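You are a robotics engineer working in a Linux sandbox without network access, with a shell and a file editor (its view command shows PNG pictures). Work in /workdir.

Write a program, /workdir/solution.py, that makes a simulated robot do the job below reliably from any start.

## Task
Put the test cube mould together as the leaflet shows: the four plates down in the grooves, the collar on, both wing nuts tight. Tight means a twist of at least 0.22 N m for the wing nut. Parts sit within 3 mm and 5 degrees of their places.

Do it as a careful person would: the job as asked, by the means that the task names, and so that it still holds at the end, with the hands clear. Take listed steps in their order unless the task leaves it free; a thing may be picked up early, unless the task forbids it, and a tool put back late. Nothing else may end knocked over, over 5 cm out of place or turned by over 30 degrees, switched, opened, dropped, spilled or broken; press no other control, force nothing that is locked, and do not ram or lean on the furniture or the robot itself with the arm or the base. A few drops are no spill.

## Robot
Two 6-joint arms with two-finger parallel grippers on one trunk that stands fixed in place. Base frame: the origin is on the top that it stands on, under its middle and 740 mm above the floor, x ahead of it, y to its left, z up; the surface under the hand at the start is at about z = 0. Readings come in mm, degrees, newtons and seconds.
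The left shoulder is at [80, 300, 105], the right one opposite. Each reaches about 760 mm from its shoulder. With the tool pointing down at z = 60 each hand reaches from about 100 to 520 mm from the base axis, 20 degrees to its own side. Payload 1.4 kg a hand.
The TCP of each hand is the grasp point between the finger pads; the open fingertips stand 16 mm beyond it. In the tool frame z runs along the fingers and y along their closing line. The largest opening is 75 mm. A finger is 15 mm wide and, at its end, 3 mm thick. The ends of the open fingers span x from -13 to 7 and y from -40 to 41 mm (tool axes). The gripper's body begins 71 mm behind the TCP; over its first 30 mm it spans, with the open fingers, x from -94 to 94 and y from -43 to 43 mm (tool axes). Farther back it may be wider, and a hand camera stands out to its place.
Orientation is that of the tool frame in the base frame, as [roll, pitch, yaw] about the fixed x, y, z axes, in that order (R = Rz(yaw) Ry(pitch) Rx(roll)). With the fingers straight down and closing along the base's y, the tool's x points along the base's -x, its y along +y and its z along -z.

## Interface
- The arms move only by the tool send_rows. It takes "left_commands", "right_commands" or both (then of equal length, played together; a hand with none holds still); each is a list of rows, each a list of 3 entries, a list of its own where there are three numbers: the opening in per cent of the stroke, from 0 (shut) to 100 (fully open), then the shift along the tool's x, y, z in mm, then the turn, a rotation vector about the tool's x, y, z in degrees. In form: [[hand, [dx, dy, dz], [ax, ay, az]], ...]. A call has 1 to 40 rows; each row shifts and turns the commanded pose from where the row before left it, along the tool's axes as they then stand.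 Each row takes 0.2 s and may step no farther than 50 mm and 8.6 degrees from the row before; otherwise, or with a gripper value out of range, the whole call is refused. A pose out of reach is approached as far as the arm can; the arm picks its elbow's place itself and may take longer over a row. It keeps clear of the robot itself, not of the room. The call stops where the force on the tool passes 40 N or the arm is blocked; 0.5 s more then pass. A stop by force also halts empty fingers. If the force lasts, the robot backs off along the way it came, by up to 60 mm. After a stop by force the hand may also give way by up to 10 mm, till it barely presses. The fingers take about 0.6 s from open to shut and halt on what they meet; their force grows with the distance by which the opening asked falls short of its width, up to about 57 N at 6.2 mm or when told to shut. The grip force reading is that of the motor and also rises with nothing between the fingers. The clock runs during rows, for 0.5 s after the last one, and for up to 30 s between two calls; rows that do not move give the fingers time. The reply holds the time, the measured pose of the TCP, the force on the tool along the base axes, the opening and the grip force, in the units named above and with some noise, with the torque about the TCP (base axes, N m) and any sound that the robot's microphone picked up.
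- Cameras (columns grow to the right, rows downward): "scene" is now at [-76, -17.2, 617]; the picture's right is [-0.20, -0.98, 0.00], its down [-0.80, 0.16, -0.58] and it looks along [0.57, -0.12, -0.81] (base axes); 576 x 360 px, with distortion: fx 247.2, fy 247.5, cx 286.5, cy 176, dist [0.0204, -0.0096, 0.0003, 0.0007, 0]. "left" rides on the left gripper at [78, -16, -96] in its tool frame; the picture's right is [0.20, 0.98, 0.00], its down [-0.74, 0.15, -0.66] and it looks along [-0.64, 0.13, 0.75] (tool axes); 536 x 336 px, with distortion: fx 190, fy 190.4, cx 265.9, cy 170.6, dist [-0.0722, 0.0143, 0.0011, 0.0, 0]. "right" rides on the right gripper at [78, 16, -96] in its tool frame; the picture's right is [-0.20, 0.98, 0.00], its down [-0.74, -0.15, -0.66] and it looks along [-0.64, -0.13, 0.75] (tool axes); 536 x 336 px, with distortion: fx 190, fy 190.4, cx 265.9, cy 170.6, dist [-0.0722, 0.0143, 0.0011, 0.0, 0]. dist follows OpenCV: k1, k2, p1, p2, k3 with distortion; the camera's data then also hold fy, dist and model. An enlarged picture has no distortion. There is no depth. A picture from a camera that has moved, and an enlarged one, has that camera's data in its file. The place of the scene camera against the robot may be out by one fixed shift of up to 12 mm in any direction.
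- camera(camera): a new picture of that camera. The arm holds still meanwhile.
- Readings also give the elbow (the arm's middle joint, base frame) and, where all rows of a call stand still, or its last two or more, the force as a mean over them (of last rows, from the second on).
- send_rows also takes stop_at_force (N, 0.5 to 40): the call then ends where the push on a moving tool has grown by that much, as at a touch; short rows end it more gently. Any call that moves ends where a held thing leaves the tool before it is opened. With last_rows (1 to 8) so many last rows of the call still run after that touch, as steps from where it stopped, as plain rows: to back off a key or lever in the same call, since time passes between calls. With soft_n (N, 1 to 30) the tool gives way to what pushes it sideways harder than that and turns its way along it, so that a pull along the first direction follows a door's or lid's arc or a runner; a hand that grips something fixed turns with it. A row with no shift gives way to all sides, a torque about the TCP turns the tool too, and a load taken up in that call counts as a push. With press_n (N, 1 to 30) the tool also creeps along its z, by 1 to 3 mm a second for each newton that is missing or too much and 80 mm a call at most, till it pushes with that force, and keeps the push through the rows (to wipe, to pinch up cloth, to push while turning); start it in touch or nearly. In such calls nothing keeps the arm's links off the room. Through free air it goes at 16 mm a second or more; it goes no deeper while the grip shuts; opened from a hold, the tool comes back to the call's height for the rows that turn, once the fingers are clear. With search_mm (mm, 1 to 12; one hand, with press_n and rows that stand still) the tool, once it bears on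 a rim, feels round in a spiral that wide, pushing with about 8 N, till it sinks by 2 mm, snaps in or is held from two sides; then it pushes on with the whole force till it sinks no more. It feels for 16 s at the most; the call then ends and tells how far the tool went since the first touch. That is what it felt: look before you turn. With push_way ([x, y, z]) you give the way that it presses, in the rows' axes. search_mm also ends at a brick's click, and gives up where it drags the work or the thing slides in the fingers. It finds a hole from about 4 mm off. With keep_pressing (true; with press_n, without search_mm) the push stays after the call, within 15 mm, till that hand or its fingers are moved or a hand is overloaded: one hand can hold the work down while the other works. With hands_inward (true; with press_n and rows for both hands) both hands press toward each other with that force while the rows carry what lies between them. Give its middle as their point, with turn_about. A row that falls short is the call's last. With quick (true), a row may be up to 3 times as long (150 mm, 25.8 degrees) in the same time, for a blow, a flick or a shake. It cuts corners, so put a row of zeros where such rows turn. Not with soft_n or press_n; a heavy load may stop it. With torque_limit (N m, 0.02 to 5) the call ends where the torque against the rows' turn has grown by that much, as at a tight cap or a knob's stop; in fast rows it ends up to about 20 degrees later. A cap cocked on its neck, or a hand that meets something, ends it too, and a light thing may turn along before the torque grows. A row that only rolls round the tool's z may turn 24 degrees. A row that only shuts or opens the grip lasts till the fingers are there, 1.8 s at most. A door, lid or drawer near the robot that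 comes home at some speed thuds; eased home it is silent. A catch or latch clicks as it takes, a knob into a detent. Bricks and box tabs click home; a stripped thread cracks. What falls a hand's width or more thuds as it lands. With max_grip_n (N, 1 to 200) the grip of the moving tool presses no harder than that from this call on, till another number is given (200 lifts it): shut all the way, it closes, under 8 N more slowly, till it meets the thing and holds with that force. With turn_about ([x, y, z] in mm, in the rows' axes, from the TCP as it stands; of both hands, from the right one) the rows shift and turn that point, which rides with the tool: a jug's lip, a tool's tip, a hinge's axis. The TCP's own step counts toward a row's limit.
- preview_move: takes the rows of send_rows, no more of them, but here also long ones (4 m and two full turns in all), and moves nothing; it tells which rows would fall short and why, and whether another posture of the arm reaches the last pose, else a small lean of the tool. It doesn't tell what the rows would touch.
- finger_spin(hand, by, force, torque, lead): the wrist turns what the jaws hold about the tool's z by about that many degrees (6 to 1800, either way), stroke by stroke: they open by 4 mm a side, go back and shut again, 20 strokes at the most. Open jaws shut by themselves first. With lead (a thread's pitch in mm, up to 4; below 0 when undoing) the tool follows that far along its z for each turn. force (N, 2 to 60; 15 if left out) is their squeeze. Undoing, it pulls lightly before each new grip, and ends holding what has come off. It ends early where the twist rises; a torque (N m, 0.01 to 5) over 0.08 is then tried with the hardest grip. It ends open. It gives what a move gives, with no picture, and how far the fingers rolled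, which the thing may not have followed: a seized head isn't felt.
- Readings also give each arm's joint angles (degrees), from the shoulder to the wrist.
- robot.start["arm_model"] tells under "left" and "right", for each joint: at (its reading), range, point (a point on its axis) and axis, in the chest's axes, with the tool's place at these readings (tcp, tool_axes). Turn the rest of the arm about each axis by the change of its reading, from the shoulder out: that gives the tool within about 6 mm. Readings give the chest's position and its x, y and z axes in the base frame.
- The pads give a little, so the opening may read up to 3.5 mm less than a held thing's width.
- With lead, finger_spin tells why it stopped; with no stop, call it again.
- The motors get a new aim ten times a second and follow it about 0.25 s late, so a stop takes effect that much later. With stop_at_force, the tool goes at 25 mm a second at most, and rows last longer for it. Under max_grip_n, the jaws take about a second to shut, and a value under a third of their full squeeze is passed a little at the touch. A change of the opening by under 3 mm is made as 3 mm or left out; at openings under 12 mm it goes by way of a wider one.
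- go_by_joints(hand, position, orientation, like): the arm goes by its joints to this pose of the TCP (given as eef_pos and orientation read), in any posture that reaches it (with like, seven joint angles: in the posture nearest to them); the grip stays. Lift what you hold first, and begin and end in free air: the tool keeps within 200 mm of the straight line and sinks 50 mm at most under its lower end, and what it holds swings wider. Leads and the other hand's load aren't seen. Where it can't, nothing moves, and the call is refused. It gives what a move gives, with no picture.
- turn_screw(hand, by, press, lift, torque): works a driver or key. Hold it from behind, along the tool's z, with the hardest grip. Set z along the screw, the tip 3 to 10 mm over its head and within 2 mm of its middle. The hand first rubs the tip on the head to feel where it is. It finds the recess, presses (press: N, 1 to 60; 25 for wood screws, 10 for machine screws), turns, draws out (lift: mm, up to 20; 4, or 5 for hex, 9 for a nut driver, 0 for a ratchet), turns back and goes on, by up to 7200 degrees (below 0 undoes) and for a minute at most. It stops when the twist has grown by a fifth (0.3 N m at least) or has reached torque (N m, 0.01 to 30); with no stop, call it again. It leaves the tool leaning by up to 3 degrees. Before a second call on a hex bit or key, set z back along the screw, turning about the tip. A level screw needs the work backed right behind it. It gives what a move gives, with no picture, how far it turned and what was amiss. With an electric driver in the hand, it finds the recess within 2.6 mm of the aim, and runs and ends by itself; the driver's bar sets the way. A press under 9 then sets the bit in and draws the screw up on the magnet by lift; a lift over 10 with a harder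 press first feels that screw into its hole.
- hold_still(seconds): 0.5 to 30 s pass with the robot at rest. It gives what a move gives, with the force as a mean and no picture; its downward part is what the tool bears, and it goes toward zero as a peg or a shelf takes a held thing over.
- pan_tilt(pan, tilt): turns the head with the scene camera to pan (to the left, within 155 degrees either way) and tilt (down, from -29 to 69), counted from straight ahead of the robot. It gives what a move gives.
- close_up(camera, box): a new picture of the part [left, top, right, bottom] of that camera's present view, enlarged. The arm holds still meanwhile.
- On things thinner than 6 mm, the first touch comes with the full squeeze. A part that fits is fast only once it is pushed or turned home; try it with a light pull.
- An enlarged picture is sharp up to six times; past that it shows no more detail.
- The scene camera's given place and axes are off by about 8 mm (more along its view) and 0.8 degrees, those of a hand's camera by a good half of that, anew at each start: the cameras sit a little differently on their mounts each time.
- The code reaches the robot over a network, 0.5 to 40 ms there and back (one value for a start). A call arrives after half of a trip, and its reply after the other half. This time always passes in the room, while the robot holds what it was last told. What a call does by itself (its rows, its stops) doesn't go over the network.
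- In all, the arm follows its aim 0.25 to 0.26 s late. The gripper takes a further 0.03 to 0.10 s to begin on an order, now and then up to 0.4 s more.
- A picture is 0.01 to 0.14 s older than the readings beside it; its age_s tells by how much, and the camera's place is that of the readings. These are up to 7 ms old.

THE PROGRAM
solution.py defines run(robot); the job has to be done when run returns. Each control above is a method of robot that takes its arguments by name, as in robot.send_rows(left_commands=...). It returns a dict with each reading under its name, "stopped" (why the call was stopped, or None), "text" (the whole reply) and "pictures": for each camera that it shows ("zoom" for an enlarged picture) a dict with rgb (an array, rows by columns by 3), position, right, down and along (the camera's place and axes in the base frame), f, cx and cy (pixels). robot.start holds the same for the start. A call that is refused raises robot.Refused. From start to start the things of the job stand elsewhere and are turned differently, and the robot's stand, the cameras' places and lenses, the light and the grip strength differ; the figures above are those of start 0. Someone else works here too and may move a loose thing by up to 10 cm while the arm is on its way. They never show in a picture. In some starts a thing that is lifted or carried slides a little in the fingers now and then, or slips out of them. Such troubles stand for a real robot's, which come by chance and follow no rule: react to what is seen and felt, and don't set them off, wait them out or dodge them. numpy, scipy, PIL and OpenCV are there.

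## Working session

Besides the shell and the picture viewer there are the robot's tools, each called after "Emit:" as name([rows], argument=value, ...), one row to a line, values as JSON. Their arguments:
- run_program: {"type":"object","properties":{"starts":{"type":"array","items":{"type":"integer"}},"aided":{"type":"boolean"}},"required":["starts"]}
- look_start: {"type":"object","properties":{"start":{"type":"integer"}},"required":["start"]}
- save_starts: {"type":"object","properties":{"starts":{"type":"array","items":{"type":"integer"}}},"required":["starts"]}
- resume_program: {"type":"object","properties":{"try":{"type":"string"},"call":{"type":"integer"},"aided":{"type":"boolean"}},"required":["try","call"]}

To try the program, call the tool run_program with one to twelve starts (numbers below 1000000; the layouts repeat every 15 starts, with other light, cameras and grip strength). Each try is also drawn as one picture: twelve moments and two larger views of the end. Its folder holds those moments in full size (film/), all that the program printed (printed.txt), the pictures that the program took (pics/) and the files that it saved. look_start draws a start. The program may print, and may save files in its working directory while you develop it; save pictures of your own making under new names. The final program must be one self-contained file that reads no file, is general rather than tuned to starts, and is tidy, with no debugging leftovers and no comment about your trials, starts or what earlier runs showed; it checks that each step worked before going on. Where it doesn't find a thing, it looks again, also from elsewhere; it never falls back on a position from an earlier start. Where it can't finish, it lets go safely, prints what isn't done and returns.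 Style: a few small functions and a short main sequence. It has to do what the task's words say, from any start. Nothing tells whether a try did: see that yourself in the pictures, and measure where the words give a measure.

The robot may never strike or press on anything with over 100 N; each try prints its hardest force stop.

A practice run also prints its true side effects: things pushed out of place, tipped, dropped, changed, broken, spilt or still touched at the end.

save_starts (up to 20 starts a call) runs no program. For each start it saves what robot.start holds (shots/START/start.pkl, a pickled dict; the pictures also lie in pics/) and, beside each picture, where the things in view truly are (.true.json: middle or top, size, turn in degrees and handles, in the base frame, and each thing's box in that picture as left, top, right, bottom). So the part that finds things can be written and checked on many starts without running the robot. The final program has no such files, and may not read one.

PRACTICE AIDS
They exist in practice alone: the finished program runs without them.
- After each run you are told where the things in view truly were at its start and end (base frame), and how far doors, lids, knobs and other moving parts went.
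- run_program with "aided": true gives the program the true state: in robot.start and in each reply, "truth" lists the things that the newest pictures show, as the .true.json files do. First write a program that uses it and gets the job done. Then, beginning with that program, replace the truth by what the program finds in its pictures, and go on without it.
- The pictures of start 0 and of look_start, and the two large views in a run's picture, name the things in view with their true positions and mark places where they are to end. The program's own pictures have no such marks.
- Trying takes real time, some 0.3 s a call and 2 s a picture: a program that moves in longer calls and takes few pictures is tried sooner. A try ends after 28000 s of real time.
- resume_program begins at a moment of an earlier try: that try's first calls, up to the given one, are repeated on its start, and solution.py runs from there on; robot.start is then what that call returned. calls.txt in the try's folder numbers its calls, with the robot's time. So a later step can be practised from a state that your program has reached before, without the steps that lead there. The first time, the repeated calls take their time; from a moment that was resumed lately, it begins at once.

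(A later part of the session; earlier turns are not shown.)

```bash
cd /workdir && cat src/p1*.py src/p2*.py src/p3*.py
```

```text
"""Puts the test cube mould together: sides, cross plates, collar, wing nuts.

The hand cameras find every part by fitting its known shape to the edges in close-ups. Each
sighting also refines the arms' calibration. Lengths are in mm, angles in degrees, and poses
are 4 x 4 matrices in the base frame unless their name says otherwise.
"""
from functools import cached_property, lru_cache

import cv2
import numpy as np
from scipy.sparse.csgraph import dijkstra
from scipy.spatial import Delaunay
from scipy.spatial.transform import Rotation


class Trouble(Exception):
    """A step did not work out."""


# ---------------------------------------------------------------- geometry

def pose(position=(0, 0, 0), rotation=np.eye(3)):
    T = np.eye(4)
    T[:3, :3], T[:3, 3] = rotation, position
    return T


def shift(x=0, y=0, z=0):
    return pose((x, y, z))


def turn(x=0, y=0, z=0):
    """The pose turned by a rotation vector."""
    return pose(rotation=cv2.Rodrigues(np.radians([x, y, z], dtype=float))[0])


def rotvec(T):
    return np.degrees(Rotation.from_matrix(T[:3, :3]).as_rotvec())


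def apply(T, points):
    return np.asarray(points, float) @ np.swapaxes(T[..., :3, :3], -1, -2) + (T[..., None, :3, 3] if T.ndim > 2 else T[:3, 3])


def nudge(T, step, about):
    """T shifted by step[:3] and turned by step[3:] about a point."""
    return pose(about + step[:3]) @ turn(*step[3:]) @ pose(-about) @ T


def difference(A, B, about):
    """The step with which nudge takes B to A."""
    D = A @ inv(B)
    return np.r_[apply(D, about) - about, rotvec(D)]


def levelled(T, about):
    """T turned about a point so that its steepest axis stands exactly upright."""
    axis = T[:3, np.abs(T[2, :3]).argmax()]
    return nudge(T, np.r_[0, 0, 0, np.degrees(np.cross(axis * np.sign(axis[2]), (0, 0, 1)))], about)


def spread_of(sigmas, T=np.eye(4)):
    """The covariance of a step whose six parts have these uncertainties along the axes of T."""
    axes = np.kron(np.eye(2), T[:3, :3])
    return axes @ np.diag(np.square(sigmas)) @ axes.T


def unit(v):
    return v / (norm(v, axis=-1, keepdims=True) + 1e-12)


inv, norm = np.linalg.inv, np.linalg.norm


# ---------------------------------------------------------------- kinematics

MIRROR = {'left': 1, 'right': -1}
LOW = np.array([-148., -88, 2, -88, 2, -118])
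HIGH = np.array([173., 118, 175, 88, 178, 118])
JOINT_AXIS = (2, 1, 1, 1, 0, 2)
JOINT_ZERO = np.array([0, 0, 90, 90, 90, 0])
JOINT_PLACE = ((0, 0, 0), (20, 0, 0), (0, 0, 264), (245, 0, 60), (0, 0, -73.9), (0, 0, 0))
TOOL = shift(-44, 0, -166.35) @ turn(y=180)


def joint_signs(hand):
    s = MIRROR[hand]
    return np.array([-s, 1, 1, 1, s, s])


def links(hand, q):
    """The frames of the six links and of the tool, for one posture or many."""
    angles = np.radians((q - JOINT_ZERO) * joint_signs(hand))
    frames = [shift(60, 300 * MIRROR[hand], 105)]
    for j, axis in enumerate(JOINT_AXIS):
        T = np.tile(pose(JOINT_PLACE[j]), q.shape[:-1] + (1, 1))
        a, b = (axis + 1) % 3, (axis + 2) % 3
        T[..., a, a] = T[..., b, b] = np.cos(angles[..., j])
        T[..., b, a], T[..., a, b] = np.sin(angles[..., j]), -np.sin(angles[..., j])
        frames.append(frames[-1] @ T)
    return frames[1:] + [frames[-1] @ TOOL]


def forward(hand, q):
    return links(hand, q)[-1]


def inverse(hand, T):
    """The posture for one tool pose or many; NaN where it is too far off."""
    W = shift(-60, -300 * MIRROR[hand], -105) @ T @ inv(TOOL)
    swing = np.arctan2(W[..., 1, 3], W[..., 0, 3])
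    c, s = np.cos(swing)[..., None], np.sin(swing)[..., None]
    ahead, across = c * W[..., 0, :] + s * W[..., 1, :], c * W[..., 1, :] - s * W[..., 0, :]
    pitch = np.arctan2(ahead[..., 2], W[..., 2, 2])
    r, z = ahead[..., 3] - 20 + 73.9 * np.sin(pitch), W[..., 2, 3] + 73.9 * np.cos(pitch)
    upper, fore = 264, np.hypot(245, 60)
    with np.errstate(invalid='ignore'):
        bend = np.arccos((r**2 + z**2 - upper**2 - fore**2) / (2 * upper * fore))
    shoulder = np.arctan2(r, z) - np.arctan2(fore * np.sin(bend), upper + fore * np.cos(bend))
    elbow = bend - np.arctan2(245, 60)
    roll, spin = -np.arcsin(np.clip(across[..., 2], -1, 1)), np.arctan2(across[..., 0], across[..., 1])
    angles = np.stack([swing, shoulder, elbow, pitch - shoulder - elbow, roll, spin], -1)
    return np.degrees(angles) * joint_signs(hand) + JOINT_ZERO


# ---------------------------------------------------------------- shapes

def arc(x, y, r, start=0, end=345, count=24):
    a = np.radians(np.linspace(start, end, count))
    return np.c_[x + r * np.cos(a), y + r * np.sin(a)]


def level(outline, z):
    return np.c_[outline, np.full(len(outline), float(z))]


def prism(outline, bottom, top, top_outline=None):
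    return np.array([level(outline, bottom), level(outline if top_outline is None else top_outline, top)])


def rectangle(x0, x1, y0, y1):
    return np.array([(x0, y0), (x1, y0), (x1, y1), (x0, y1)], float)


def block(x0, x1, y0, y1, z0, z1):
    return prism(rectangle(x0, x1, y0, y1), z0, z1)


def both(solids, axis=0):
    """The solids and their mirror images."""
    return solids + [s * np.where(np.arange(3) == axis, -1, 1) for s in solids]


class Shape:
    """A union of convex prisms, with points spread along its edges and along the rims of its holes."""

    def __init__(self, solids, rims=(), spacing=2.):
        self.solids, self.rims = list(solids), list(rims)
        planes, edges = [], []
        for lo, hi in solids:
            lo2, hi2, middle = np.roll(lo, -1, 0), np.roll(hi, -1, 0), (lo + hi).mean(0) / 2
            at = np.r_[(lo + lo2 + hi + hi2) / 4, [lo.mean(0), hi.mean(0)]]
            n = unit(np.r_[np.cross(hi2 - lo, hi - lo2), [np.cross(lo, lo2).sum(0), np.cross(hi, hi2).sum(0)]])
            n *= np.sign(((at - middle) * n).sum(1))[:, None]
            planes.append(np.c_[n, -(n * at).sum(1)])
            walls = n[:-2]
            edges += [(lo, lo2, walls, n[-2]), (hi, hi2, walls, n[-1]), (lo, hi, walls, np.roll(walls, 1, 0))]
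        for rim in rims:
            up = unit(np.cross(rim, np.roll(rim, -1, 0)).sum(0))
            edges.append((rim, np.roll(rim, -1, 0), up, up))
        self.first = np.cumsum([0] + [len(p) for p in planes[:-1]])
        self.planes = np.concatenate(planes).astype(np.float32)
        a, b, n1, n2 = np.concatenate([np.broadcast_arrays(*e) for e in edges], 1)
        counts = np.ceil(norm(b - a, axis=1) / spacing).astype(int)
        a, b, n1, n2 = (np.repeat(v, counts, 0) for v in (a, b, n1, n2))
        P = a + (b - a) * np.concatenate([(np.arange(c) + .5) / c for c in counts])[:, None]
        sharp = ((n1 * n2).sum(1) < .75) | (n1 == n2).all(1)
        flush = self.contains(P + .2 * (n1 - n2)) != self.contains(P + .2 * (n2 - n1))
        real = ~(sharp & flush) & ~self.contains(P + .2 * (n1 + n2))
        self.points, self.tangents = P[real], ((b - a) / np.repeat(counts, counts)[:, None])[real]
        self.normals, self.sharp = np.array([n1[real], n2[real]]), sharp[real]
        self.edge = np.repeat(np.arange(len(counts)), counts)[real]
        self.corners = np.concatenate([s.reshape(-1, 3) for s in solids])
        self.middle = (self.corners.min(0) + self.corners.max(0)) / 2

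    def heights(self, points):
        return np.float32(points) @ self.planes[:, :3].T + self.planes[:, 3]

    def contains(self, points):
        return (np.maximum.reduceat(self.heights(points), self.first, 1) < 0).any(1)

    def hides(self, points, eye, margin=-.05):
        """Which of the points the shape, grown by margin, hides from the eye (all in its own frame)."""
        near, far = self.heights(points) - margin, self.heights(eye) - margin
        cross = near / (near - far + 1e-9)
        enter, leave = np.where(near > 0, np.where(far > 0, 2, cross), 0), np.where(far > 0, cross, 1)
        return (np.maximum.reduceat(enter, self.first, 1) < np.minimum.reduceat(leave, self.first, 1)).any(1)

    def visible(self, eye):
        """The indices of the edge points that show from the eye."""
        a, b = ((eye - self.points) * self.normals).sum(2) > 0
        k = np.flatnonzero((self.sharp & (a | b)) | (a != b))
        return k[~self.hides(self.points[k], eye)]


def joined(placed):
    """One shape out of (shape, pose) pairs."""
    return Shape([apply(T, s) for shape, T in placed for s in shape.solids],
                 [apply(T, r) for shape, T in placed for r in shape.rims])


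FLOOR, WALL_TOP, COLLAR_TOP, STUD_TOP, PIN_TOP = 8, 58, 78, 87, 25
STUD_X, PIN_X, PIN_Y, GROOVES = 120, 103, 29.5, (-84, -28, 28, 84)


def base_shape():
    corners = ((1, 1), (-1, 1), (-1, -1), (1, -1))
    outline = np.concatenate([arc(129 * a, 47.2 * b, 8.6, 90 * k, 90 * k + 90, 5) for k, (a, b) in enumerate(corners)])
    pins = both([prism(arc(PIN_X, PIN_Y, 2.9), FLOOR, PIN_TOP - .4, arc(PIN_X, PIN_Y, 1.8))], 1)
    return Shape([prism(outline, 1.8, FLOOR)] + both(pins + [prism(arc(STUD_X, 0, 3.8), FLOOR, STUD_TOP)]))


def side_shape():
    """Stands along x with its grooves toward +y."""
    ends = [-94] + [x + d for x in GROOVES for d in (-3.3, 3.3)] + [94]
    lands = [block(a, b, 1.5, 4.5, .4, 49.8) for a, b in zip(ends[::2], ends[1::2])]
    eye = prism(np.r_[[(93.7, -9.5)], arc(PIN_X, 0, 9.5, -90, 90, 9), [(93.7, 9.5)]], .4, 8)
    return Shape([block(-94, 94, -4.5, 1.5, .4, 49.8)] + lands + both([eye]),
                 [level(arc(x, 0, 3.55), 8) for x in (-PIN_X, PIN_X)], 1.5)


def collar_shape():
    ear = prism(np.r_[[(94, -20.3)], arc(STUD_X, 0, 12.9, -68, 68, 9), [(94, 20.3)]], 12.8, 19.7)
    return Shape(both([block(-94, 94, 25, 33.8, .8, 19.7)], 1) + both([block(81.3, 94, -25, 25, .8, 19.7), ear]),
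                 [level(arc(x, 0, 4.35), 19.7) for x in (-STUD_X, STUD_X)])


def nut_shape():
    """Stands on its hub with the wings along x."""
    wing = [(6.7, 1.7), (14.1, 4.7), (19.5, 13.5), (19.5, 20.6), (16, 23.7), (10.9, 22.6), (6.7, 11.5)]
    return Shape([prism(arc(0, 0, 8), 0, 10.7, arc(0, 0, 7.5))] + both([prism(wing, -1.3, 1.3)[..., [0, 2, 1]]]),
                 [level(arc(0, 0, 5.2), 10.7), level(arc(0, 0, 5.2), 0)[::-1]], .8)


def finger_solids(opening):
    """Both fingers in the tool frame, in three sections from the tips back."""
    cuts = [level(rectangle(back, 7.1, opening / 2 + gap, opening / 2 + gap + thick), z) for z, back, gap, thick in
            ((16, -4.5, -.1, 3), (-10.9, -28.8, .75, 6.9), (-35, -50, 2.3, 15.2), (-66, -94, 3, 33))]
    return both([np.array(pair) for pair in zip(cuts, cuts[1:])], 1)


@lru_cache(None)
def hand_shape(opening):
    return Shape(finger_solids(opening) + [block(-94, 6, -50, 50, -100, -62)], spacing=99)


PLATE_SHAPE = Shape([block(-27.4, 27.4, -2.9, 2.9, 5, 49.9),
                     prism(rectangle(-26.8, 26.8, -2.3, 2.3), .1, 5, rectangle(-27.4, 27.4, -2.9, 2.9))], spacing=1)
RACK_SLOTS = [shift(x, 0, 4) @ turn(z=90) for x in (-66, -22, 22, 66)]
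RACK_BODY = Shape([block(-82, 82, -30, 30, 0, 15), block(-104, 104, -14, 14, 0, 6)], spacing=99)
LEAFLET_SHAPE = Shape([prism([(-96, 0), (-95, 0), (55, 264), (54, 265)], -210, 210)[..., [2, 0, 1]]], spacing=8)
UPPER_ARM = Shape([block(-40, 40, -45, 45, -60, 290)], spacing=99)
FOREARM = Shape([block(-30, 290, -45, 45, -30, 100)], spacing=99)
TRUNK = Shape([prism(arc(0, 0, 55), 0, 70), prism(arc(0, 0, 28), 60, 640, arc(-130, 0, 28))]
              + both([block(20, 100, 195, 405, 0, 5), prism(arc(60, 300, 48), 0, 140)], 1), spacing=99)


# ---------------------------------------------------------------- vision

TRUST = 2.  # how much an edge point of unit weight tells, per square pixel


def doubt(surprise):
    """What a fit's score loses for lying off the guess by so many squared standard deviations."""
    return .03 * np.log1p(surprise / 10)


class View:
    """An undistorted picture, its camera's pose, and the robot's (shape, pose) pairs, the camera's own hand first."""

    def __init__(self, picture, T, own=()):
        self.rgb, self.T, self.own = picture['rgb'], T, list(own)
        self.f, self.centre = picture['f'], np.array([picture['cx'], picture['cy']])
        self.size = np.array(self.rgb.shape[1::-1])
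        self.smooth = cv2.GaussianBlur(np.float32(self.rgb), (0, 0), .7)
        self.tone = np.log(self.smooth + 15) @ np.float32([[.3, 1.2, -.9], [.4, 0, 1.8], [.3, -1.2, -.9]])  # light, warm, green

    def project(self, points):
        X = (points - self.T[:3, 3]) @ self.T[:3, :3]
        return X[..., :2] / np.maximum(X[..., 2:], 1) * self.f + self.centre

    def frames(self, pixels):
        return ((pixels > 3) & (pixels < self.size - 4)).all(-1)

    def sample(self, image, pixels, border=cv2.BORDER_REPLICATE):
        return cv2.remap(image, np.float32(pixels), None, cv2.INTER_LINEAR, borderMode=border)

    @cached_property
    def edges(self):
        """How clearly each pixel lies on an edge, for eight directions."""
        gx, gy = (cv2.Sobel(self.tone, cv2.CV_32F, *d, scale=.25) for d in ((1, 0), (0, 1)))
        xx, yy, xy = (cv2.GaussianBlur((a * b).sum(2), (0, 0), .7) for a, b in ((gx, gx), (gy, gy), (gx, gy)))
        power, angle = np.hypot(xx - yy, 2 * xy), np.arctan2(2 * xy, xx - yy)
        maps = []
        for way in np.arange(8) * np.pi / 8:
            sides = [cv2.warpAffine(power, np.array([(1, 0, s * np.cos(way)), (0, 1, s * np.sin(way))]), power.shape[::-1]) for s in (-1, 1)]
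            maps.append((power >= np.maximum(*sides)) * power / (power + .01) * np.maximum(np.cos(angle - 2 * way), 0)**2)
        return np.float32(maps)

    def edge_maps(self, blur):
        """How near each pixel is to an edge, for eight directions; the border stands for what is out of sight."""
        maps = self.edges.copy()
        for step in range(2 * blur):
            around = cv2.getStructuringElement((cv2.MORPH_CROSS, cv2.MORPH_RECT)[step % 2], (3, 3))
            maps = np.maximum(maps, np.array([cv2.dilate(m, around) for m in maps]) * (1 - .6 / (blur + 1)))
        maps[:, [0, -1]] = maps[:, :, [0, -1]] = .25
        return maps

    @cached_property
    def blind(self):
        return self.cover(self.own[:1], 14) | self.cover(self.own[1:], 3)

    def cover(self, placed, grow=0):
        """The mask of the pixels that (shape, pose) pairs cover."""
        mask = np.zeros(self.rgb.shape[:2], np.uint8)
        for solid in (apply(T, s.reshape(-1, 3)) for shape, T in placed for s in shape.solids):
            ahead = solid[(solid - self.T[:3, 3]) @ self.T[:3, 2] > 5]
            if len(ahead) > 2:
                cv2.fillConvexPoly(mask, cv2.convexHull(np.int32(self.project(ahead).clip(-9e3, 9e3))), 1)
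        return cv2.dilate(mask, np.ones((2 * grow + 1,) * 2, np.uint8)) > 0


def unhidden(points, eye, placed):
    shows = np.ones(len(points), bool)
    for shape, T in placed:
        shows[shows] = ~shape.hides(apply(inv(T), points[shows]), apply(inv(T), eye), .8)
    return shows


def seen_edges(view, shape, T, others):
    """The indices of the shape's edge points that show in the view."""
    k = shape.visible(apply(inv(T), view.T[:3, 3]))
    k = k[view.frames(view.project(apply(T, shape.points[k])))]
    return k[unhidden(apply(T, shape.points[k]), view.T[:3, 3], view.own + others)]


def edge_pixels(view, shape, T, k):
    """Edge points in space and in the picture, the edges' normals in the picture, and the points' weights.

    The weights keep the long edges of a part from drowning out the short ones.
    """
    points = apply(T, shape.points[k])
    pixels = view.project(points)
    along = view.project(points + shape.tangents[k] @ T[:3, :3].T) - pixels
    lengths = np.minimum(norm(along, axis=1), 6)
    return points, pixels, unit(along)[:, ::-1] * (1, -1), lengths / np.sqrt(np.bincount(shape.edge[k], lengths)[shape.edge[k]] + 8)


def edge_offsets(view, pixels, normals, reach):
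    """How far along each normal the likeliest edge of the picture lies, and how clear it is (0 to 1)."""
    steps = np.arange(-int(2 * reach) - 4, int(2 * reach) + 5)
    lines = pixels[:, None] + steps[:, None] * normals[:, None]
    along = normals[:, None, ::-1] * (1, -1)
    profiles = [np.mean([view.sample(image, lines + a * along) for a in (-3, -1.5, 0, 1.5, 3)], 0) for image in (view.smooth, view.tone)]
    slope, contrast = (norm(profile[:, 2:] - profile[:, :-2], axis=2) for profile in profiles)
    before, peak, after, contrast = slope[:, :-2], slope[:, 1:-1], slope[:, 2:], contrast[:, 1:-1]
    at = steps[2:-2] + np.clip((before - after) / (2 * (before - 2 * peak + after) - 1e-9), -.5, .5)
    clear = contrast**2 / (contrast**2 + .12**2) * ((peak >= before) & (peak > after))
    best = np.arange(len(pixels)), (clear * np.sqrt(contrast) * np.exp(-.5 * (at / reach)**2)).argmax(1)
    return at[best], clear[best]


class Fit:
    """A shape's pose, moved from a start till its edges lie on those of the view.

    The pose is drawn toward guess, whose covariance is spread (a step as in nudge, about the
    shape's middle). score is the share of the edges that were found, extent how much edge shows.
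    """

    def __init__(self, view, shape, others, start, guess, spread, reaches=(3, 2, 1.5, 1.5)):
        self.T, self.guess, self.score, self.extent, self.surprise = start, guess, 0., 0., 0.
        prior, about = inv(spread), apply(guess, shape.middle)
        for i, reach in enumerate(reaches):
            if i % 2 == 0:
                k = seen_edges(view, shape, self.T, others)
            if len(k) < 6:
                return
            drift = difference(self.T, guess, about)
            J, shares, offsets, clear = self.measure(view, shape, k, about + drift[:3], reach)
            step = np.zeros(6)
            for scale in (reach, .6 * reach, .5 * reach):
                weights = TRUST * shares * clear / (1 + ((offsets - J @ step) / scale)**2)**2
                self.information = J.T @ (J * weights[:, None])
                step = np.linalg.solve(self.information + prior, J.T @ (weights * offsets) - prior @ drift)
            self.T = nudge(self.T, step, about + drift[:3])
        self.drift = drift + step
        self.surprise = self.drift @ prior @ self.drift
        self.score = np.average(clear * np.exp(-.5 * ((offsets - J @ step) / 1.3)**2), weights=shares)
        self.extent = shares.sum()

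    def measure(self, view, shape, k, about, reach):
        points, pixels, normals, shares = edge_pixels(view, shape, self.T, k)
        X = (points - view.T[:3, 3]) @ view.T[:3, :3]
        gain = np.c_[normals, -(normals * X[:, :2]).sum(1) / X[:, 2]] * (view.f / X[:, 2:]) @ view.T[:3, :3].T
        return (np.c_[gain, np.radians(np.cross(points - about, gain))], shares, *edge_offsets(view, pixels, normals, reach))


def search(view, shape, others, start, guess, spread):
    """Poses around the start in which the shape lies well on the picture's edges, by differential evolution."""
    chance, about = np.random.default_rng(0), apply(start, shape.middle)
    drift, prior = difference(start, guess, apply(guess, shape.middle)), inv(spread)
    steps = chance.multivariate_normal(np.zeros(6), spread, 3000) * chance.uniform(.1, 2.8, (3000, 1))
    T = start
    for blur, count in ((6, 300), (3, 200), (1, 100)):
        k = seen_edges(view, shape, T, others)
        if len(k) < 10:
            return []
        _, _, normals, shares = edge_pixels(view, shape, T, k)
        picks = np.searchsorted(np.cumsum(shares), (np.arange(200) + .5) / 200 * shares.sum())
        ways = np.round(np.arctan2(normals[picks, 1], normals[picks, 0]) * 8 / np.pi).astype(int) % 8
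        points, maps = apply(start, shape.points[k[picks]]) - about, view.edge_maps(blur)

        def merits(steps):
            turned = points @ Rotation.from_rotvec(-steps[:, 3:], degrees=True).as_matrix()
            pixels = view.project(turned + (about + steps[:, None, :3]))
            u, v = np.clip(pixels + .5, 0, view.size - 1).astype(int).transpose(2, 0, 1)
            return maps[ways, v, u].mean(1) - doubt((((steps + drift) @ prior) * (steps + drift)).sum(1))

        steps = steps[np.argsort(-merits(steps))[:count]]
        scores = merits(steps)
        for _ in range(20):
            a, b = steps[chance.integers(count, size=(2, count))]
            trials = steps + (a - b) * chance.uniform(.3, 1, (count, 1))**2
            trial_scores = merits(trials)
            steps, scores = np.where((trial_scores > scores)[:, None], trials, steps), np.maximum(scores, trial_scores)
        T = nudge(start, steps[scores.argmax()], about)
    found = []
    for step in steps[np.argsort(-scores)]:
        T = nudge(start, step, about)
        pixels = view.project(apply(T, shape.points[k[picks]]))
        if all(np.abs(pixels - other).max() > 4 for _, other in found):
            found.append((T, pixels))
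    return [T for T, _ in found[:5]]


def best_fit(view, shape, others, guesses, spread, hints=()):
    """The best fit of a shape near any of the guesses, or near the hints where there are any."""
    fits = [Fit(view, shape, others, T, guess, spread) for guess in guesses for start in hints or [guess]
            for T in [start] + search(view, shape, others, start, guess, spread)]
    most = max(fit.extent for fit in fits) + 1
    return max(fits, key=lambda fit: (fit.score - .15) * fit.extent / most - doubt(fit.surprise))


def colours(view, wood):
    """How much each pixel looks like each material (0 to 1), judged against the tone of the wood."""
    light, warm, green = np.moveaxis(view.tone - np.float32(wood), 2, 0)

    def ramp(value, zero, one):
        return np.clip((value - zero) / (one - zero), 0, 1)

    grey = ramp(warm, -.15, -.4) * ramp(green, .4, .25)
    paper = ramp(np.abs(light - .4), .3, .15) * ramp(np.abs(warm + .37), .22, .12) * ramp(np.abs(green), .22, .14)
    painted, brass = ramp(green, .25, .5), ramp(warm, .2, .45) * ramp(light, -.9, -.3)
    return {'metal': grey * ramp(light, -.8, -.4), 'green': painted, 'brass': brass, 'any': np.max([grey, painted, brass], 0),
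            'paper': cv2.morphologyEx(paper, cv2.MORPH_CLOSE, np.ones((15, 15)))}


def wood_tone(view):
    """The tone of the bench top, or None where too little of it shows."""
    light, warm, green = np.moveaxis(view.tone, 2, 0)
    woody = (warm > .33) & (warm < .9) & (np.abs(green - .1) < .15) & (light > 4.4)
    return np.median(view.tone[woody], 0) if woody.mean() > .05 else None


def grid(xs, ys, zs):
    return np.stack(np.meshgrid(xs, ys, zs), -1).reshape(-1, 3).astype(float)


class Pattern:
    """How a part in one resting pose shows: points that have its colour, and points around that have not."""

    def __init__(self, colour, inside, outside, cell, rest=np.eye(4)):
        self.colour, self.cell, self.rest = colour, cell, rest
        self.marks = ((inside, 1 / len(inside)), (outside, -1.6 / len(outside)))
        self.pad = int(norm(outside[:, :2], axis=1).max() / cell) + 2
        span = 180 if np.allclose(inside[:, :2].mean(0), 0, atol=.5) else 360
        self.yaws = np.arange(0, span, np.clip(np.degrees(1.2 / self.pad), 3, 15))

    @classmethod
    def of(cls, colour, shape, z, cell, gap, rest=np.eye(4)):
        """The pattern of the shape's outline from above, taken to lie at height z."""
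        half = np.abs(apply(rest, shape.points)[:, :2]).max(0)
        points = grid(*(np.arange(-n, n + 1) * cell for n in (half + gap) // cell + 2), [z])
        below, eye = apply(inv(rest), points - (0, 0, 99)), apply(inv(rest), (0, 0, 1e5))
        solid, near, far = (shape.hides(below, eye, margin) for margin in (0, gap, gap + cell))
        inside, outside = points[solid], points[far & ~near]
        return cls(colour, inside[::len(inside) // 100 + 1], outside[::len(outside) // 100 + 1], cell, rest)

    def spot(self, view, image, centre, reach, least=.3):
        """Where on the bench, within reach of centre, the pattern shows: (score, pose) pairs."""
        count = int(reach / self.cell) + self.pad
        ticks = np.arange(-count, count + 1) * self.cell
        ground = np.stack(np.meshgrid(ticks + centre[0], ticks + centre[1], [0]), -1)[:, :, 0]
        image = np.float32(np.where(view.blind, 0, image - .15))
        layers = [(points[points[:, 2] == z], view.sample(image * weight, view.project(ground + (0, 0, z)), cv2.BORDER_CONSTANT))
                  for points, weight in self.marks for z in np.unique(points[:, 2])]
        size = len(ticks) - 2 * self.pad
        best, best_yaw = np.full((size, size), -1, np.float32), np.zeros((size, size))
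        for yaw in self.yaws:
            score = np.full((size, size), -.1, np.float32)
            for points, layer in layers:
                for u, v in np.round(apply(turn(z=yaw), points)[:, :2] / self.cell).astype(int) + self.pad:
                    score += layer[v:v + size, u:u + size]
            best_yaw[score > best], best = yaw, np.maximum(score, best)
        peaks = np.argwhere((best > least) & (best == cv2.dilate(best, np.ones((13, 13)))))
        return [(best[v, u], pose(ground[v + self.pad, u + self.pad]) @ turn(z=best_yaw[v, u]) @ self.rest) for v, u in peaks]
```

```bash
cd /workdir && cat src/p4*.py src/p5*.py src/p6*.py
```

```text
# ---------------------------------------------------------------- the things on the bench

TOUCH = np.array([1.5, 0, 12])  # the point between the pads that takes hold
HALF_TURN = turn(z=180)
NUT_SPAN = 39


class Grasp:
    """A hold at a point of a part, with the tool leaning about its closing line; T is the tool in the part's frame."""

    def __init__(self, point, yaw, lean, width, room, cost=0., seats=True):
        self.T = pose(point) @ turn(z=yaw) @ turn(y=180 + lean) @ pose(-TOUCH)
        self.width, self.opening, self.cost, self.seats = width, min(width + room, 75), cost, seats


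def grasps(point, yaw, leans, width, room, cost=0., seats=True):
    return [Grasp(point, yaw + flip, lean, width, room, cost + abs(lean) / 30, seats) for flip in (0, 180) for lean in leans]


class Kind:
    """What the parts of one sort have in common.

    count is how many have to be found, depth how far the fingers reach down them, wobble how far
    from level they may rest, and roll how far they may roll about their own z.
    """

    def __init__(self, name, count, shape, patterns, holds=(), depth=0, wobble=.2, roll=0):
        self.name, self.count, self.shape, self.patterns = name, count, shape, patterns
        self.grasps, self.depth, self.wobble, self.roll = holds, depth, wobble, roll
        self.length = np.ptp(shape.corners[:, 0])


def slope(xs, zs):
    return grid(xs, [0], zs) @ np.array([(1, 0, 0), (0, 1, 0), (0, 150 / 265, 1)]) - (0, 96, 0)


def make_kinds():
    leans, lying = (0, -13, 13, -26, 26, -39), shift(0, 12, 8) @ turn(x=90)
    base, side, collar, nut = base_shape(), side_shape(), collar_shape(), nut_shape()
    rack = joined([(PLATE_SHAPE, T) for T in RACK_SLOTS])
    along, across = np.linspace(-90, 90, 25), np.linspace(-24, 24, 7)
    page = (15, 90, 170, 250)
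    return (
        Kind('base', 1, base, [Pattern.of('any', base, FLOOR, 6, 8)]),
        Kind('side', 2, side, [Pattern('metal', grid(along, [-1.5, 1.5], [50]), grid(along, [-12, 12], [50]), 3)],
             grasps((0, 0, 30), 0, leans, 9, 22), 25),
        Kind('rack', 1, rack, [Pattern('brass', grid([-66, -22, 22, 66], across, [36, 52]),
                                       np.r_[grid(along, [-50, 50], [44]), grid([-100, 100], across, [44])], 3)]),
        Kind('plate', 0, PLATE_SHAPE, [Pattern('brass', grid(across, [0], [10, 30, 48]), grid([-38, 38], [0], [10, 30, 48]), 3)],
             grasps((0, 0, 38), 0, leans, 6, 18), 17, .6),
        Kind('collar', 1, collar, [Pattern.of('green', collar, 18, 4, 8)],
             grasps((0, 0, 8), 0, leans, 68, 7)
             + [g for y in (-29.5, 29.5) for g in grasps((0, y, 8), 0, leans, 9, 22, 2, False)], 17),
        Kind('nut', 2, nut, [Pattern.of('metal', nut, 8, 2.5, 5, lying), Pattern.of('metal', nut, 12, 2.5, 5)],
             grasps((0, 0, 17), 90, (0, 25, -25, 50, -64, 70, -77, 90, -90), NUT_SPAN, 18), 14, 2, 10),
        Kind('leaflet', 1, LEAFLET_SHAPE, [Pattern('paper', slope(np.linspace(-195, 195, 14), page),
             np.r_[slope(np.linspace(-195, 195, 10), (-30, 290)), slope((-235, 235), page)], 10)]))


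BASE, SIDE, RACK, PLATE, COLLAR, NUT, LEAFLET = KINDS = make_kinds()


class Thing:
    def __init__(self, kind, T=np.eye(4)):
        self.kind, self.shape, self.T = kind, kind.shape, T
        self.sure, self.evidence = True, 0  # whether it is known which way round it stands, and how surely
        self.failures = np.zeros(2 * len(kind.grasps))  # for each arm and grasp
        self.place, self.stalls = None, 0  # for a nut on its stud: its pose against the mould, and how often running it stalled

    @property
    def middle(self):
        return apply(self.T, self.shape.middle)

    @property
    def level(self):
        return levelled(self.T, self.middle)

    def adjust(self, step):
        self.T = nudge(self.T, step, self.middle)

    def resting(self, across, yaw):
        """The covariance of its pose where it rests on something."""
        wobble = self.kind.wobble
        return spread_of((across, across, .3 + wobble / 4, wobble, wobble, yaw)) + spread_of((0, 0, 0, 0, 0, self.kind.roll), self.T)


class Estimate:
    """A Kalman filter over the calibrations of the arms and the poses of the things."""
    UNMODELLED = spread_of((.25, .25, .4, .12, .12, .06))

    def __init__(self):
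        self.spread, self.slots, self.postures = np.zeros((0, 0)), {}, {}

    def reset(self, member, spread):
        if member not in self.slots:
            self.slots[member] = len(self.spread) + np.arange(len(spread))
            self.spread = np.pad(self.spread, (0, len(spread)))
        k = self.slots[member]
        self.spread[k] = self.spread[:, k] = 0
        self.spread[np.ix_(k, k)] = spread

    def fade(self, arm):
        """Forgets the arm's local offsets as far as it has moved since it last looked."""
        q, k = arm.posture(), self.slots[arm][12:]
        kept = np.exp(-np.square((q - self.postures.get(arm, q)) / 45).sum())
        self.postures[arm] = q
        arm.calibration[12:] *= kept
        self.spread[k] *= kept
        self.spread[:, k] *= kept
        self.spread[k, k] += (1 - kept**2) * arm.LOCAL**2

    def expect(self, arm, thing):
        """How the pose in which the arm's camera sees the thing depends on the state, and its covariance."""
        H, eye = np.zeros((6, len(self.spread))), arm.eye()
        H[:, self.slots[thing]] = np.eye(6)
        for k, change in zip(self.slots[arm], .01 * np.eye(len(arm.calibration))):
            H[:, k] = difference(eye, arm.eye(change), thing.middle) / .01
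        return H, H @ self.spread @ H.T + self.UNMODELLED

    def absorb(self, arm, thing, fit):
        H, S = self.expect(arm, thing)
        gain = self.spread @ H.T @ inv(S)
        self.spread -= gain @ (S - inv(inv(S) + fit.information)) @ gain.T
        for member, k in self.slots.items():
            member.adjust(gain[k] @ fit.drift)


# ---------------------------------------------------------------- one arm

def camera_pose(picture):
    return pose(picture['position'], Rotation.from_matrix(np.c_[picture['right'], picture['down'], picture['along']]).as_matrix())


class Arm:
    """An arm with its gripper and camera. Postures and poses are the true ones, unless they are called read."""
    # The calibration: offsets of the six joints, sag of shoulder and elbow, tilt of the camera,
    # height of the stand, and further offsets of the joints that hold only near the present posture.
    LOCAL = np.array([.1, .1, .14, .17, .17, .17])
    UNCERTAINTY = np.r_[[2.5] * 6, .5, .5, .5, .5, .5, 2, LOCAL]
    FRICTION = np.array([.05, .2, .05, .3, .4, .5])  # how far each motor trails its aim
    PLAY = np.array([.16, .07, .03, .07, .12, .07])  # how far each link trails its motor

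    def __init__(self, robot, hand):
        self.robot, self.hand, self.calibration, self.angles = robot, hand, np.zeros(18), np.zeros(6)
        self.take(robot.start)
        self.lens = robot.start['pictures'][hand]
        self.mount, self.mount_error = inv(self.read_pose) @ camera_pose(self.lens), np.zeros(3)
        self.aim, self.in_step, self.opening = self.read_pose, False, 75
        self.bias, self.friction, self.way = np.zeros(6), self.FRICTION.copy(), np.zeros(6)
        self.held = self.grasp = self.hold = None  # the thing in the fingers, how it was taken, and its pose in the tool frame
        self.slipped = None  # the thing that has just left them

    def take(self, reply):
        position, orientation, self.joints, self.width = (
            reply[f'{self.hand}_{name}'] for name in ('eef_pos', 'orientation', 'joint angles', 'grip_width'))
        self.read(pose(position, Rotation.from_euler('xyz', orientation, degrees=True).as_matrix()))
        self.stopped = reply.get('stopped')

    def read(self, T):
        """Takes in a read pose of the tool. The links follow the motors only once their play is taken up."""
        self.read_pose, self.motors = T, inverse(self.hand, T)
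        self.angles = self.angles.clip(self.motors - self.PLAY, self.motors + self.PLAY)

    def adjust(self, step):
        self.calibration += step

    def offsets(self, q, change=0):
        c = self.calibration + change
        upper, fore = np.sin(np.radians([q[..., 1], q[..., 1] + q[..., 2] - 14]))
        return c[:6] + c[12:] + np.multiply.outer(c[6] * (upper + .7 * fore), np.eye(6)[1]) + np.multiply.outer(c[7] * fore, np.eye(6)[2])

    def posture(self, change=0):
        return self.angles + self.offsets(self.angles, change)

    def tool(self, q=None, change=0):
        return shift(z=(self.calibration + change)[11]) @ forward(self.hand, self.posture(change) if q is None else q)

    def eye(self, change=0, q=None):
        tilt = pose(TOUCH) @ turn(*(self.calibration + change)[8:11]) @ pose(-TOUCH)
        return self.tool(q, change) @ tilt @ pose(self.mount_error) @ self.mount

    def solve(self, T):
        return inverse(self.hand, shift(z=-self.calibration[11]) @ T)

    def slack(self, q):
        """How far the postures are from the nearest joint limit or the stretched elbow; negative beyond."""
        read = q - self.offsets(q)
        return np.nan_to_num(np.minimum(np.minimum(read - LOW, HIGH - read).min(-1), (read[..., 2] - 28) / 3), nan=-99)

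    def shapes(self):
        frames = links(self.hand, self.posture())
        return [(hand_shape(round(self.width)), frames[6]), (UPPER_ARM, frames[1]), (FOREARM, frames[2])]

    def send(self, aims, rest=2, **options):
        """Sends read poses as rows, then some rows of rest. Tells whether they all ran."""
        rows, last = [], self.aim
        for aim in list(aims) + list(aims[-1:] or [last]) * rest:
            move = difference(aim, last, last[:3, 3])
            shares = np.linspace(0, 1, int(max(norm(move[:3]) / 48, norm(move[3:]) / 8.4)) + 2)[1:]
            for via in [nudge(last, share * move, last[:3, 3]) for share in shares]:
                step, last = inv(last) @ via, via
                rows.append((via, [self.opening / .75, step[:3, 3].tolist(), rotvec(step).tolist()]))
        for k in range(0, len(rows), 40):
            vias, commands = zip(*rows[k:k + 40])
            reply = self.robot.send_rows(**{self.hand + '_commands': list(commands)}, **options)
            self.take(reply)
            fell_short = 'out of reach' in reply['text']
            self.aim = self.read_pose if self.stopped or fell_short else vias[-1]
            self.in_step &= not fell_short
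            if self.held and (self.width < self.grasp.width / 2 or 'left the tool' in str(self.stopped)):
                self.slipped, self.held = self.held, None
                raise Trouble(f'the {self.slipped.kind.name} slipped out of the fingers')
            if fell_short:
                raise Trouble(f'the {self.hand} arm fell short of its aim')
            if self.stopped:
                return False
        return True

    def get_in_step(self):
        """Makes the commanded pose, which the rows count from, a known one."""
        orientation = Rotation.from_matrix(self.aim[:3, :3]).as_euler('xyz', degrees=True)
        self.take(self.robot.go_by_joints(hand=self.hand, position=self.aim[:3, 3].tolist(), orientation=orientation.tolist(), like=self.joints))
        self.in_step = True

    def follow(self, postures, **options):
        """Goes through the postures, leading each joint by its friction and play."""
        last, aims = self.posture(), []
        for q in postures:
            moves = np.abs(q - last) > .03 + .25 * self.FRICTION
            way = np.where(moves, np.sign(q - last), self.way)
            self.angles = np.where(way == self.way, self.angles, last - self.offsets(last))
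            self.way, last = way, np.where(moves, q, last)
            aim = q - self.offsets(q) + self.bias + way * (self.friction + self.PLAY)
            aims.append(forward(self.hand, np.clip(aim, LOW + .2, HIGH - .2)))
        return self.send(aims, **options)

    def learn_lead(self, start, goal):
        """Takes what a move through free air fell short into the lead of the joints."""
        miss = np.clip(goal - self.posture(), -2, 2)
        self.bias += miss * np.where(np.abs(miss) > .5, .8, .5)
        if np.abs(goal - start).max() < 5:
            self.friction = np.clip(self.friction + .2 * miss.clip(-.4, .4) * self.way, 0, 1)

    def swing(self, corners):
        """Goes by straight joint moves from posture to posture."""
        if not self.in_step:
            self.get_in_step()
        start, postures = self.posture(), []
        for a, b in zip([start] + corners, corners):
            T = forward(self.hand, np.linspace(a, b, 11))
            count = max(norm(np.diff(T[:, :3, 3], axis=0), axis=1).sum() / 30, np.abs(b - a).sum() / 6)
            postures += list(np.linspace(a, b, int(count) + 2)[1:]) + [b]
        if not self.follow(postures):
            raise Trouble(f'the {self.hand} arm was stopped on its way')
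        self.learn_lead(start, corners[-1])
        self.angles = (self.angles + self.motors) / 2  # the links run on a little

    def line(self, T, step=6, **options):
        """Moves the tool straight to a pose, by so many mm or degrees a row. Tells whether it got there unstopped."""
        start = self.tool()
        touch = apply(start, TOUCH)
        move = difference(T, start, touch)
        shares = np.linspace(0, 1, int(max(norm(move[:3]), norm(move[3:])) / step) + 2)[1:]
        postures = self.solve(np.array([nudge(start, share * move, touch) for share in shares]))
        if self.slack(postures[-1]) < -1 or np.isnan(postures).any():
            raise Trouble(f'the {self.hand} arm cannot reach that far')
        return self.follow(postures, **options)

    def settle(self, T, within=.6, tries=5):
        """Brings the tool exactly to a pose in free air."""
        for _ in range(tries):
            start = self.posture()
            miss = difference(T, self.tool(), apply(T, TOUCH))
            if norm(miss[:3]) < within and norm(miss[3:]) < within / 2:
                break
            if not self.line(T, stop_at_force=25) if norm(miss[:3]) > 8 else not self.line(T):
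                raise Trouble(f'the {self.hand} hand met something')
            self.learn_lead(start, self.solve(T))

    def grip(self, opening):
        self.opening = opening
        self.send([], 3)

    def picture(self, points=None, margin=0):
        """A picture of the points with a margin in mm around them, or of all that the camera sees."""
        size = np.array(self.lens['rgb'].shape[1::-1])
        box = np.r_[0, 0, size]
        if points is not None:
            X = apply(inv(self.eye()), points)
            rays = X[:, :2] / np.maximum(X[:, 2:], 1)
            squared = np.minimum((rays**2).sum(1, keepdims=True), 3)
            k1, k2 = self.lens['dist'][:2]
            pixels = rays * (1 + k1 * squared + k2 * squared**2) * self.lens['f'] + (self.lens['cx'], self.lens['cy'])
            pixels, per_mm = pixels.clip(0, size), self.lens['f'] / max(X[:, 2].mean(), 50)
            half = (np.ptp(pixels, axis=0) / 2 + margin * per_mm) / size
            half = np.clip(max(*half, per_mm / 6), 1 / 12, .5) * size
            centre = np.clip((pixels.min(0) + pixels.max(0)) / 2, half, size - half)
            box = np.r_[centre - half, centre + half]
        return self.robot.close_up(camera=self.hand, box=[int(round(b)) for b in box])['pictures']['zoom']

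    def view(self, own, points=None, margin=0):
        picture = self.picture(points, margin)
        self.read(camera_pose(picture) @ inv(self.mount))
        return View(picture, self.eye(), own)

    def find_fingers(self):
        """Measures where the camera sits against the open fingers."""
        jaws = Shape([s for k, s in enumerate(finger_solids(self.width)) if k % 3 < 2], spacing=1)
        view = View(self.picture(apply(self.tool(), jaws.corners[jaws.corners[:, 2] > -20]), 8), self.mount)
        fit = best_fit(view, jaws, [], [np.eye(4)], spread_of((6, 6, 6, .2, .2, .2)))
        if fit.score > .2:
            self.mount_error = -fit.drift[:3]
        return fit.score > .2


# ---------------------------------------------------------------- keeping clear

def box(low, high, T=np.eye(4), radius=0):
    """An obstacle: the pose that leads into its frame, its half sizes, and the radius by which it is rounded."""
    low, high = np.array(low, float), np.array(high, float)
    return np.float32(inv(T @ pose((low + high) / 2))), np.float32((high - low) / 2), radius


def boxes_of(shape, T):
    return [box(s.min((0, 1)), s.max((0, 1)), T) for s in shape.solids]


def arm_boxes(hand, q):
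    frames = links(hand, q)
    return [box((0, 0, 0), (0, 0, 264), frames[1], 50), box((0, 0, 10), (245, 0, 60), frames[2], 45),
            box((0, 0, -74), (45, 0, 0), frames[3], 40), box((-80, -35, -150), (90, 35, -5), frames[6], 25)]


def leaflet_boxes(T):
    """Its sloping front, its inside, and the wall behind it."""
    return [box((-210, 0, 0), (210, 30, 305), T @ shift(y=-96) @ turn(x=-29.5), 8), box((-210, 0, 0), (210, 96, 170), T, 8),
            box((-2000, 100, -100), (2000, 900, 1500), T)]


TRUNK_BOXES = [box((0, 0, 0), (0, 0, 25), radius=55), box((0, 0, 0), (0, 0, 640), turn(y=-10), 32),
               box((-130, -20, 590), (-60, 20, 640), radius=50)] + [box((20, y - 105, 0), (100, y + 105, 6)) for y in (-300, 300)]


def balls(points, radius):
    return np.c_[points, np.full(len(points), radius)]


ARM_BALLS = {1: balls(grid([0], [0], [90, 150, 210, 264]), 50), 2: balls(grid([40, 95, 150, 200, 245], [0], [50]), 45),
             3: balls([(0, 0, -40), (45, 0, -74)], 38)}


@lru_cache(None)
def hand_balls(hand, opening):
    """Balls (x, y, z, radius) in the tool frame that stand for the gripper and its camera."""
    parts = [balls([(85, -16 * MIRROR[hand], -105)], 31), balls([(45, 0, -130), (0, 0, -135)], 24),
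             balls(grid([-44], [0], [-130, -170]), 38), balls(grid([-66, -22], [-22, 22], [-98]), 28)]
    for z, back, out, radius in ((14.5, -5, 1.5, 1.6), (7, -12, 2.4, 2.2), (-2, -20, 3.3, 2.9), (-12, -29, 4.3, 3.6),
                                 (-23, -39, 7, 5.5), (-36, -54, 10, 7.5), (-58, -94, 14, 11)):
        parts.append(balls(grid(np.linspace(back + radius, 7 - radius, 3 + (z < 0)), np.array([-1, 1]) * (opening / 2 + out), [z]), radius))
    return np.concatenate(parts)


def held_balls(shape, hold):
    cells = np.unique(np.round(shape.points / 10), axis=0, return_index=True)[1]
    return balls(apply(hold, shape.points[cells]), 2)


def distance(points, obstacle):
    into, half, radius = obstacle
    beyond = np.abs(points @ into[:3, :3].T + into[:3, 3]) - half
    return np.sqrt(np.square(np.maximum(beyond, 0)).sum(-1)) + np.minimum(beyond.max(-1), 0) - radius


def clearance(hand, q, tool_balls, obstacles, skim=False, enough=30):
    """How far the arm, in each of the postures, keeps from the obstacles, from itself and from the bench.

    With skim, the fingers may come as near to the bench as they like.
    """
    frames = links(hand, q)
    groups = [(frames[6], tool_balls)] + [(frames[j], b) for j, b in ARM_BALLS.items()]
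    points, radii = np.float32(np.concatenate([apply(T, b[:, :3]) for T, b in groups], 1)), np.concatenate([b[:, 3] for _, b in groups])
    count = len(tool_balls)
    gaps = points[..., 2] - radii
    gaps = np.minimum(np.where(skim & (radii < 12) & (gaps > -1), enough, gaps), enough)
    pedestal = box((0, 0, 0), (0, 0, 105), shift(60, 300 * MIRROR[hand]), 52)
    own = np.minimum(distance(points[:, :count], pedestal),
                     distance(apply(inv(frames[1]), points[:, :count]), box((0, 0, 0), (0, 0, 264), radius=50)))
    gaps[:, :count] = np.minimum(gaps[:, :count], own - radii[:count])
    centres = points[:, :count].mean(1, keepdims=True)
    sizes = (norm(points[:, :count] - centres, axis=2) + radii[:count]).max(1)
    for obstacle in obstacles:
        near = distance(centres[:, 0], obstacle) < sizes + enough
        gaps[near, :count] = np.minimum(gaps[near, :count], distance(points[near, :count], obstacle) - radii[:count])
        gaps[:, count:] = np.minimum(gaps[:, count:], distance(points[:, count:], obstacle) - radii[count:])
    return gaps.min(1)


def raised(arm, T, height):
    """The posture with the tool higher up than T, leaning outward no more than it has to; None if there is none."""
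    T = shift(z=height) @ T
    outward = np.arctan2(T[1, 3] - 300 * MIRROR[arm.hand], T[0, 3] - 60)
    leans = [np.r_[0, 0, 0, np.sin(outward) * a, -np.cos(outward) * a, 0] for a in range(0, 70, 3)]
    postures = arm.solve(np.array([nudge(T, lean, T[:3, 3]) for lean in leans]))
    good = np.flatnonzero(arm.slack(postures) > 1.5)
    return postures[good[0]] if len(good) else None


def route(arm, goal, gaps, margin=28):
    """Postures that lead the arm to the goal by straight joint moves; gaps gives the clearance of postures.

    The way keeps the margin, but for its ends, from which it draws away, and for going straight up or down there.
    """
    ends, chance = np.array([arm.posture(), goal]), np.random.default_rng(0)
    lifts = [(q, end) for end in (0, 1) for height in (0, 15, 35, 60, 100, 150, 220)
             for q in [raised(arm, arm.tool(ends[end]), height) if height else ends[end]] if q is not None]
    around, columns = (np.array(column) for column in zip(*lifts))
    tips, at_ends = arm.tool(ends)[:, :3, 3], gaps(ends)
    last = list(columns).index(1)

    def free(q, rate):
        away = norm(arm.tool(q)[:, None, :3, 3] - tips, axis=2)
        return gaps(q) >= np.minimum((at_ends - 2.5 + rate * away).min(1), margin)

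    for count, rate in ((0, .3), (150, .3), (150, .1), (500, .03)):
        a, b = around[chance.integers(len(around), size=(2, count))]
        extra = a + (b - a) * chance.random((count, 1)) + chance.normal(size=(count, 6)) * chance.uniform(3, 40, (count, 1))
        extra = extra[arm.slack(extra) > 1]
        nodes = np.concatenate([around, extra[free(extra, rate)] if len(extra) else extra])
        lengths = norm((nodes[:, None] - nodes) * (7, 7, 6, 4, 3, 2), axis=2) + 40
        checked = set()
        for _ in range(400):
            total, before = dijkstra(lengths, indices=last, return_predecessors=True)
            if total[0] > 1e8:
                break
            path = [0]
            while path[-1] != last:
                path.append(before[path[-1]])
            for i, j in zip(path, path[1:]):
                upright = max(i, j) < len(around) and columns[i] == columns[j]
                if (i, j) not in checked and not free(np.linspace(nodes[i], nodes[j], int(lengths[i, j] / 8)), 0 if upright else rate).all():
                    lengths[i, j] = lengths[j, i] = 1e9
                    break
                checked.add((i, j))
            else:
                return list(nodes[path[1:]])
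    raise Trouble(f'the {arm.hand} arm finds no free way')
```

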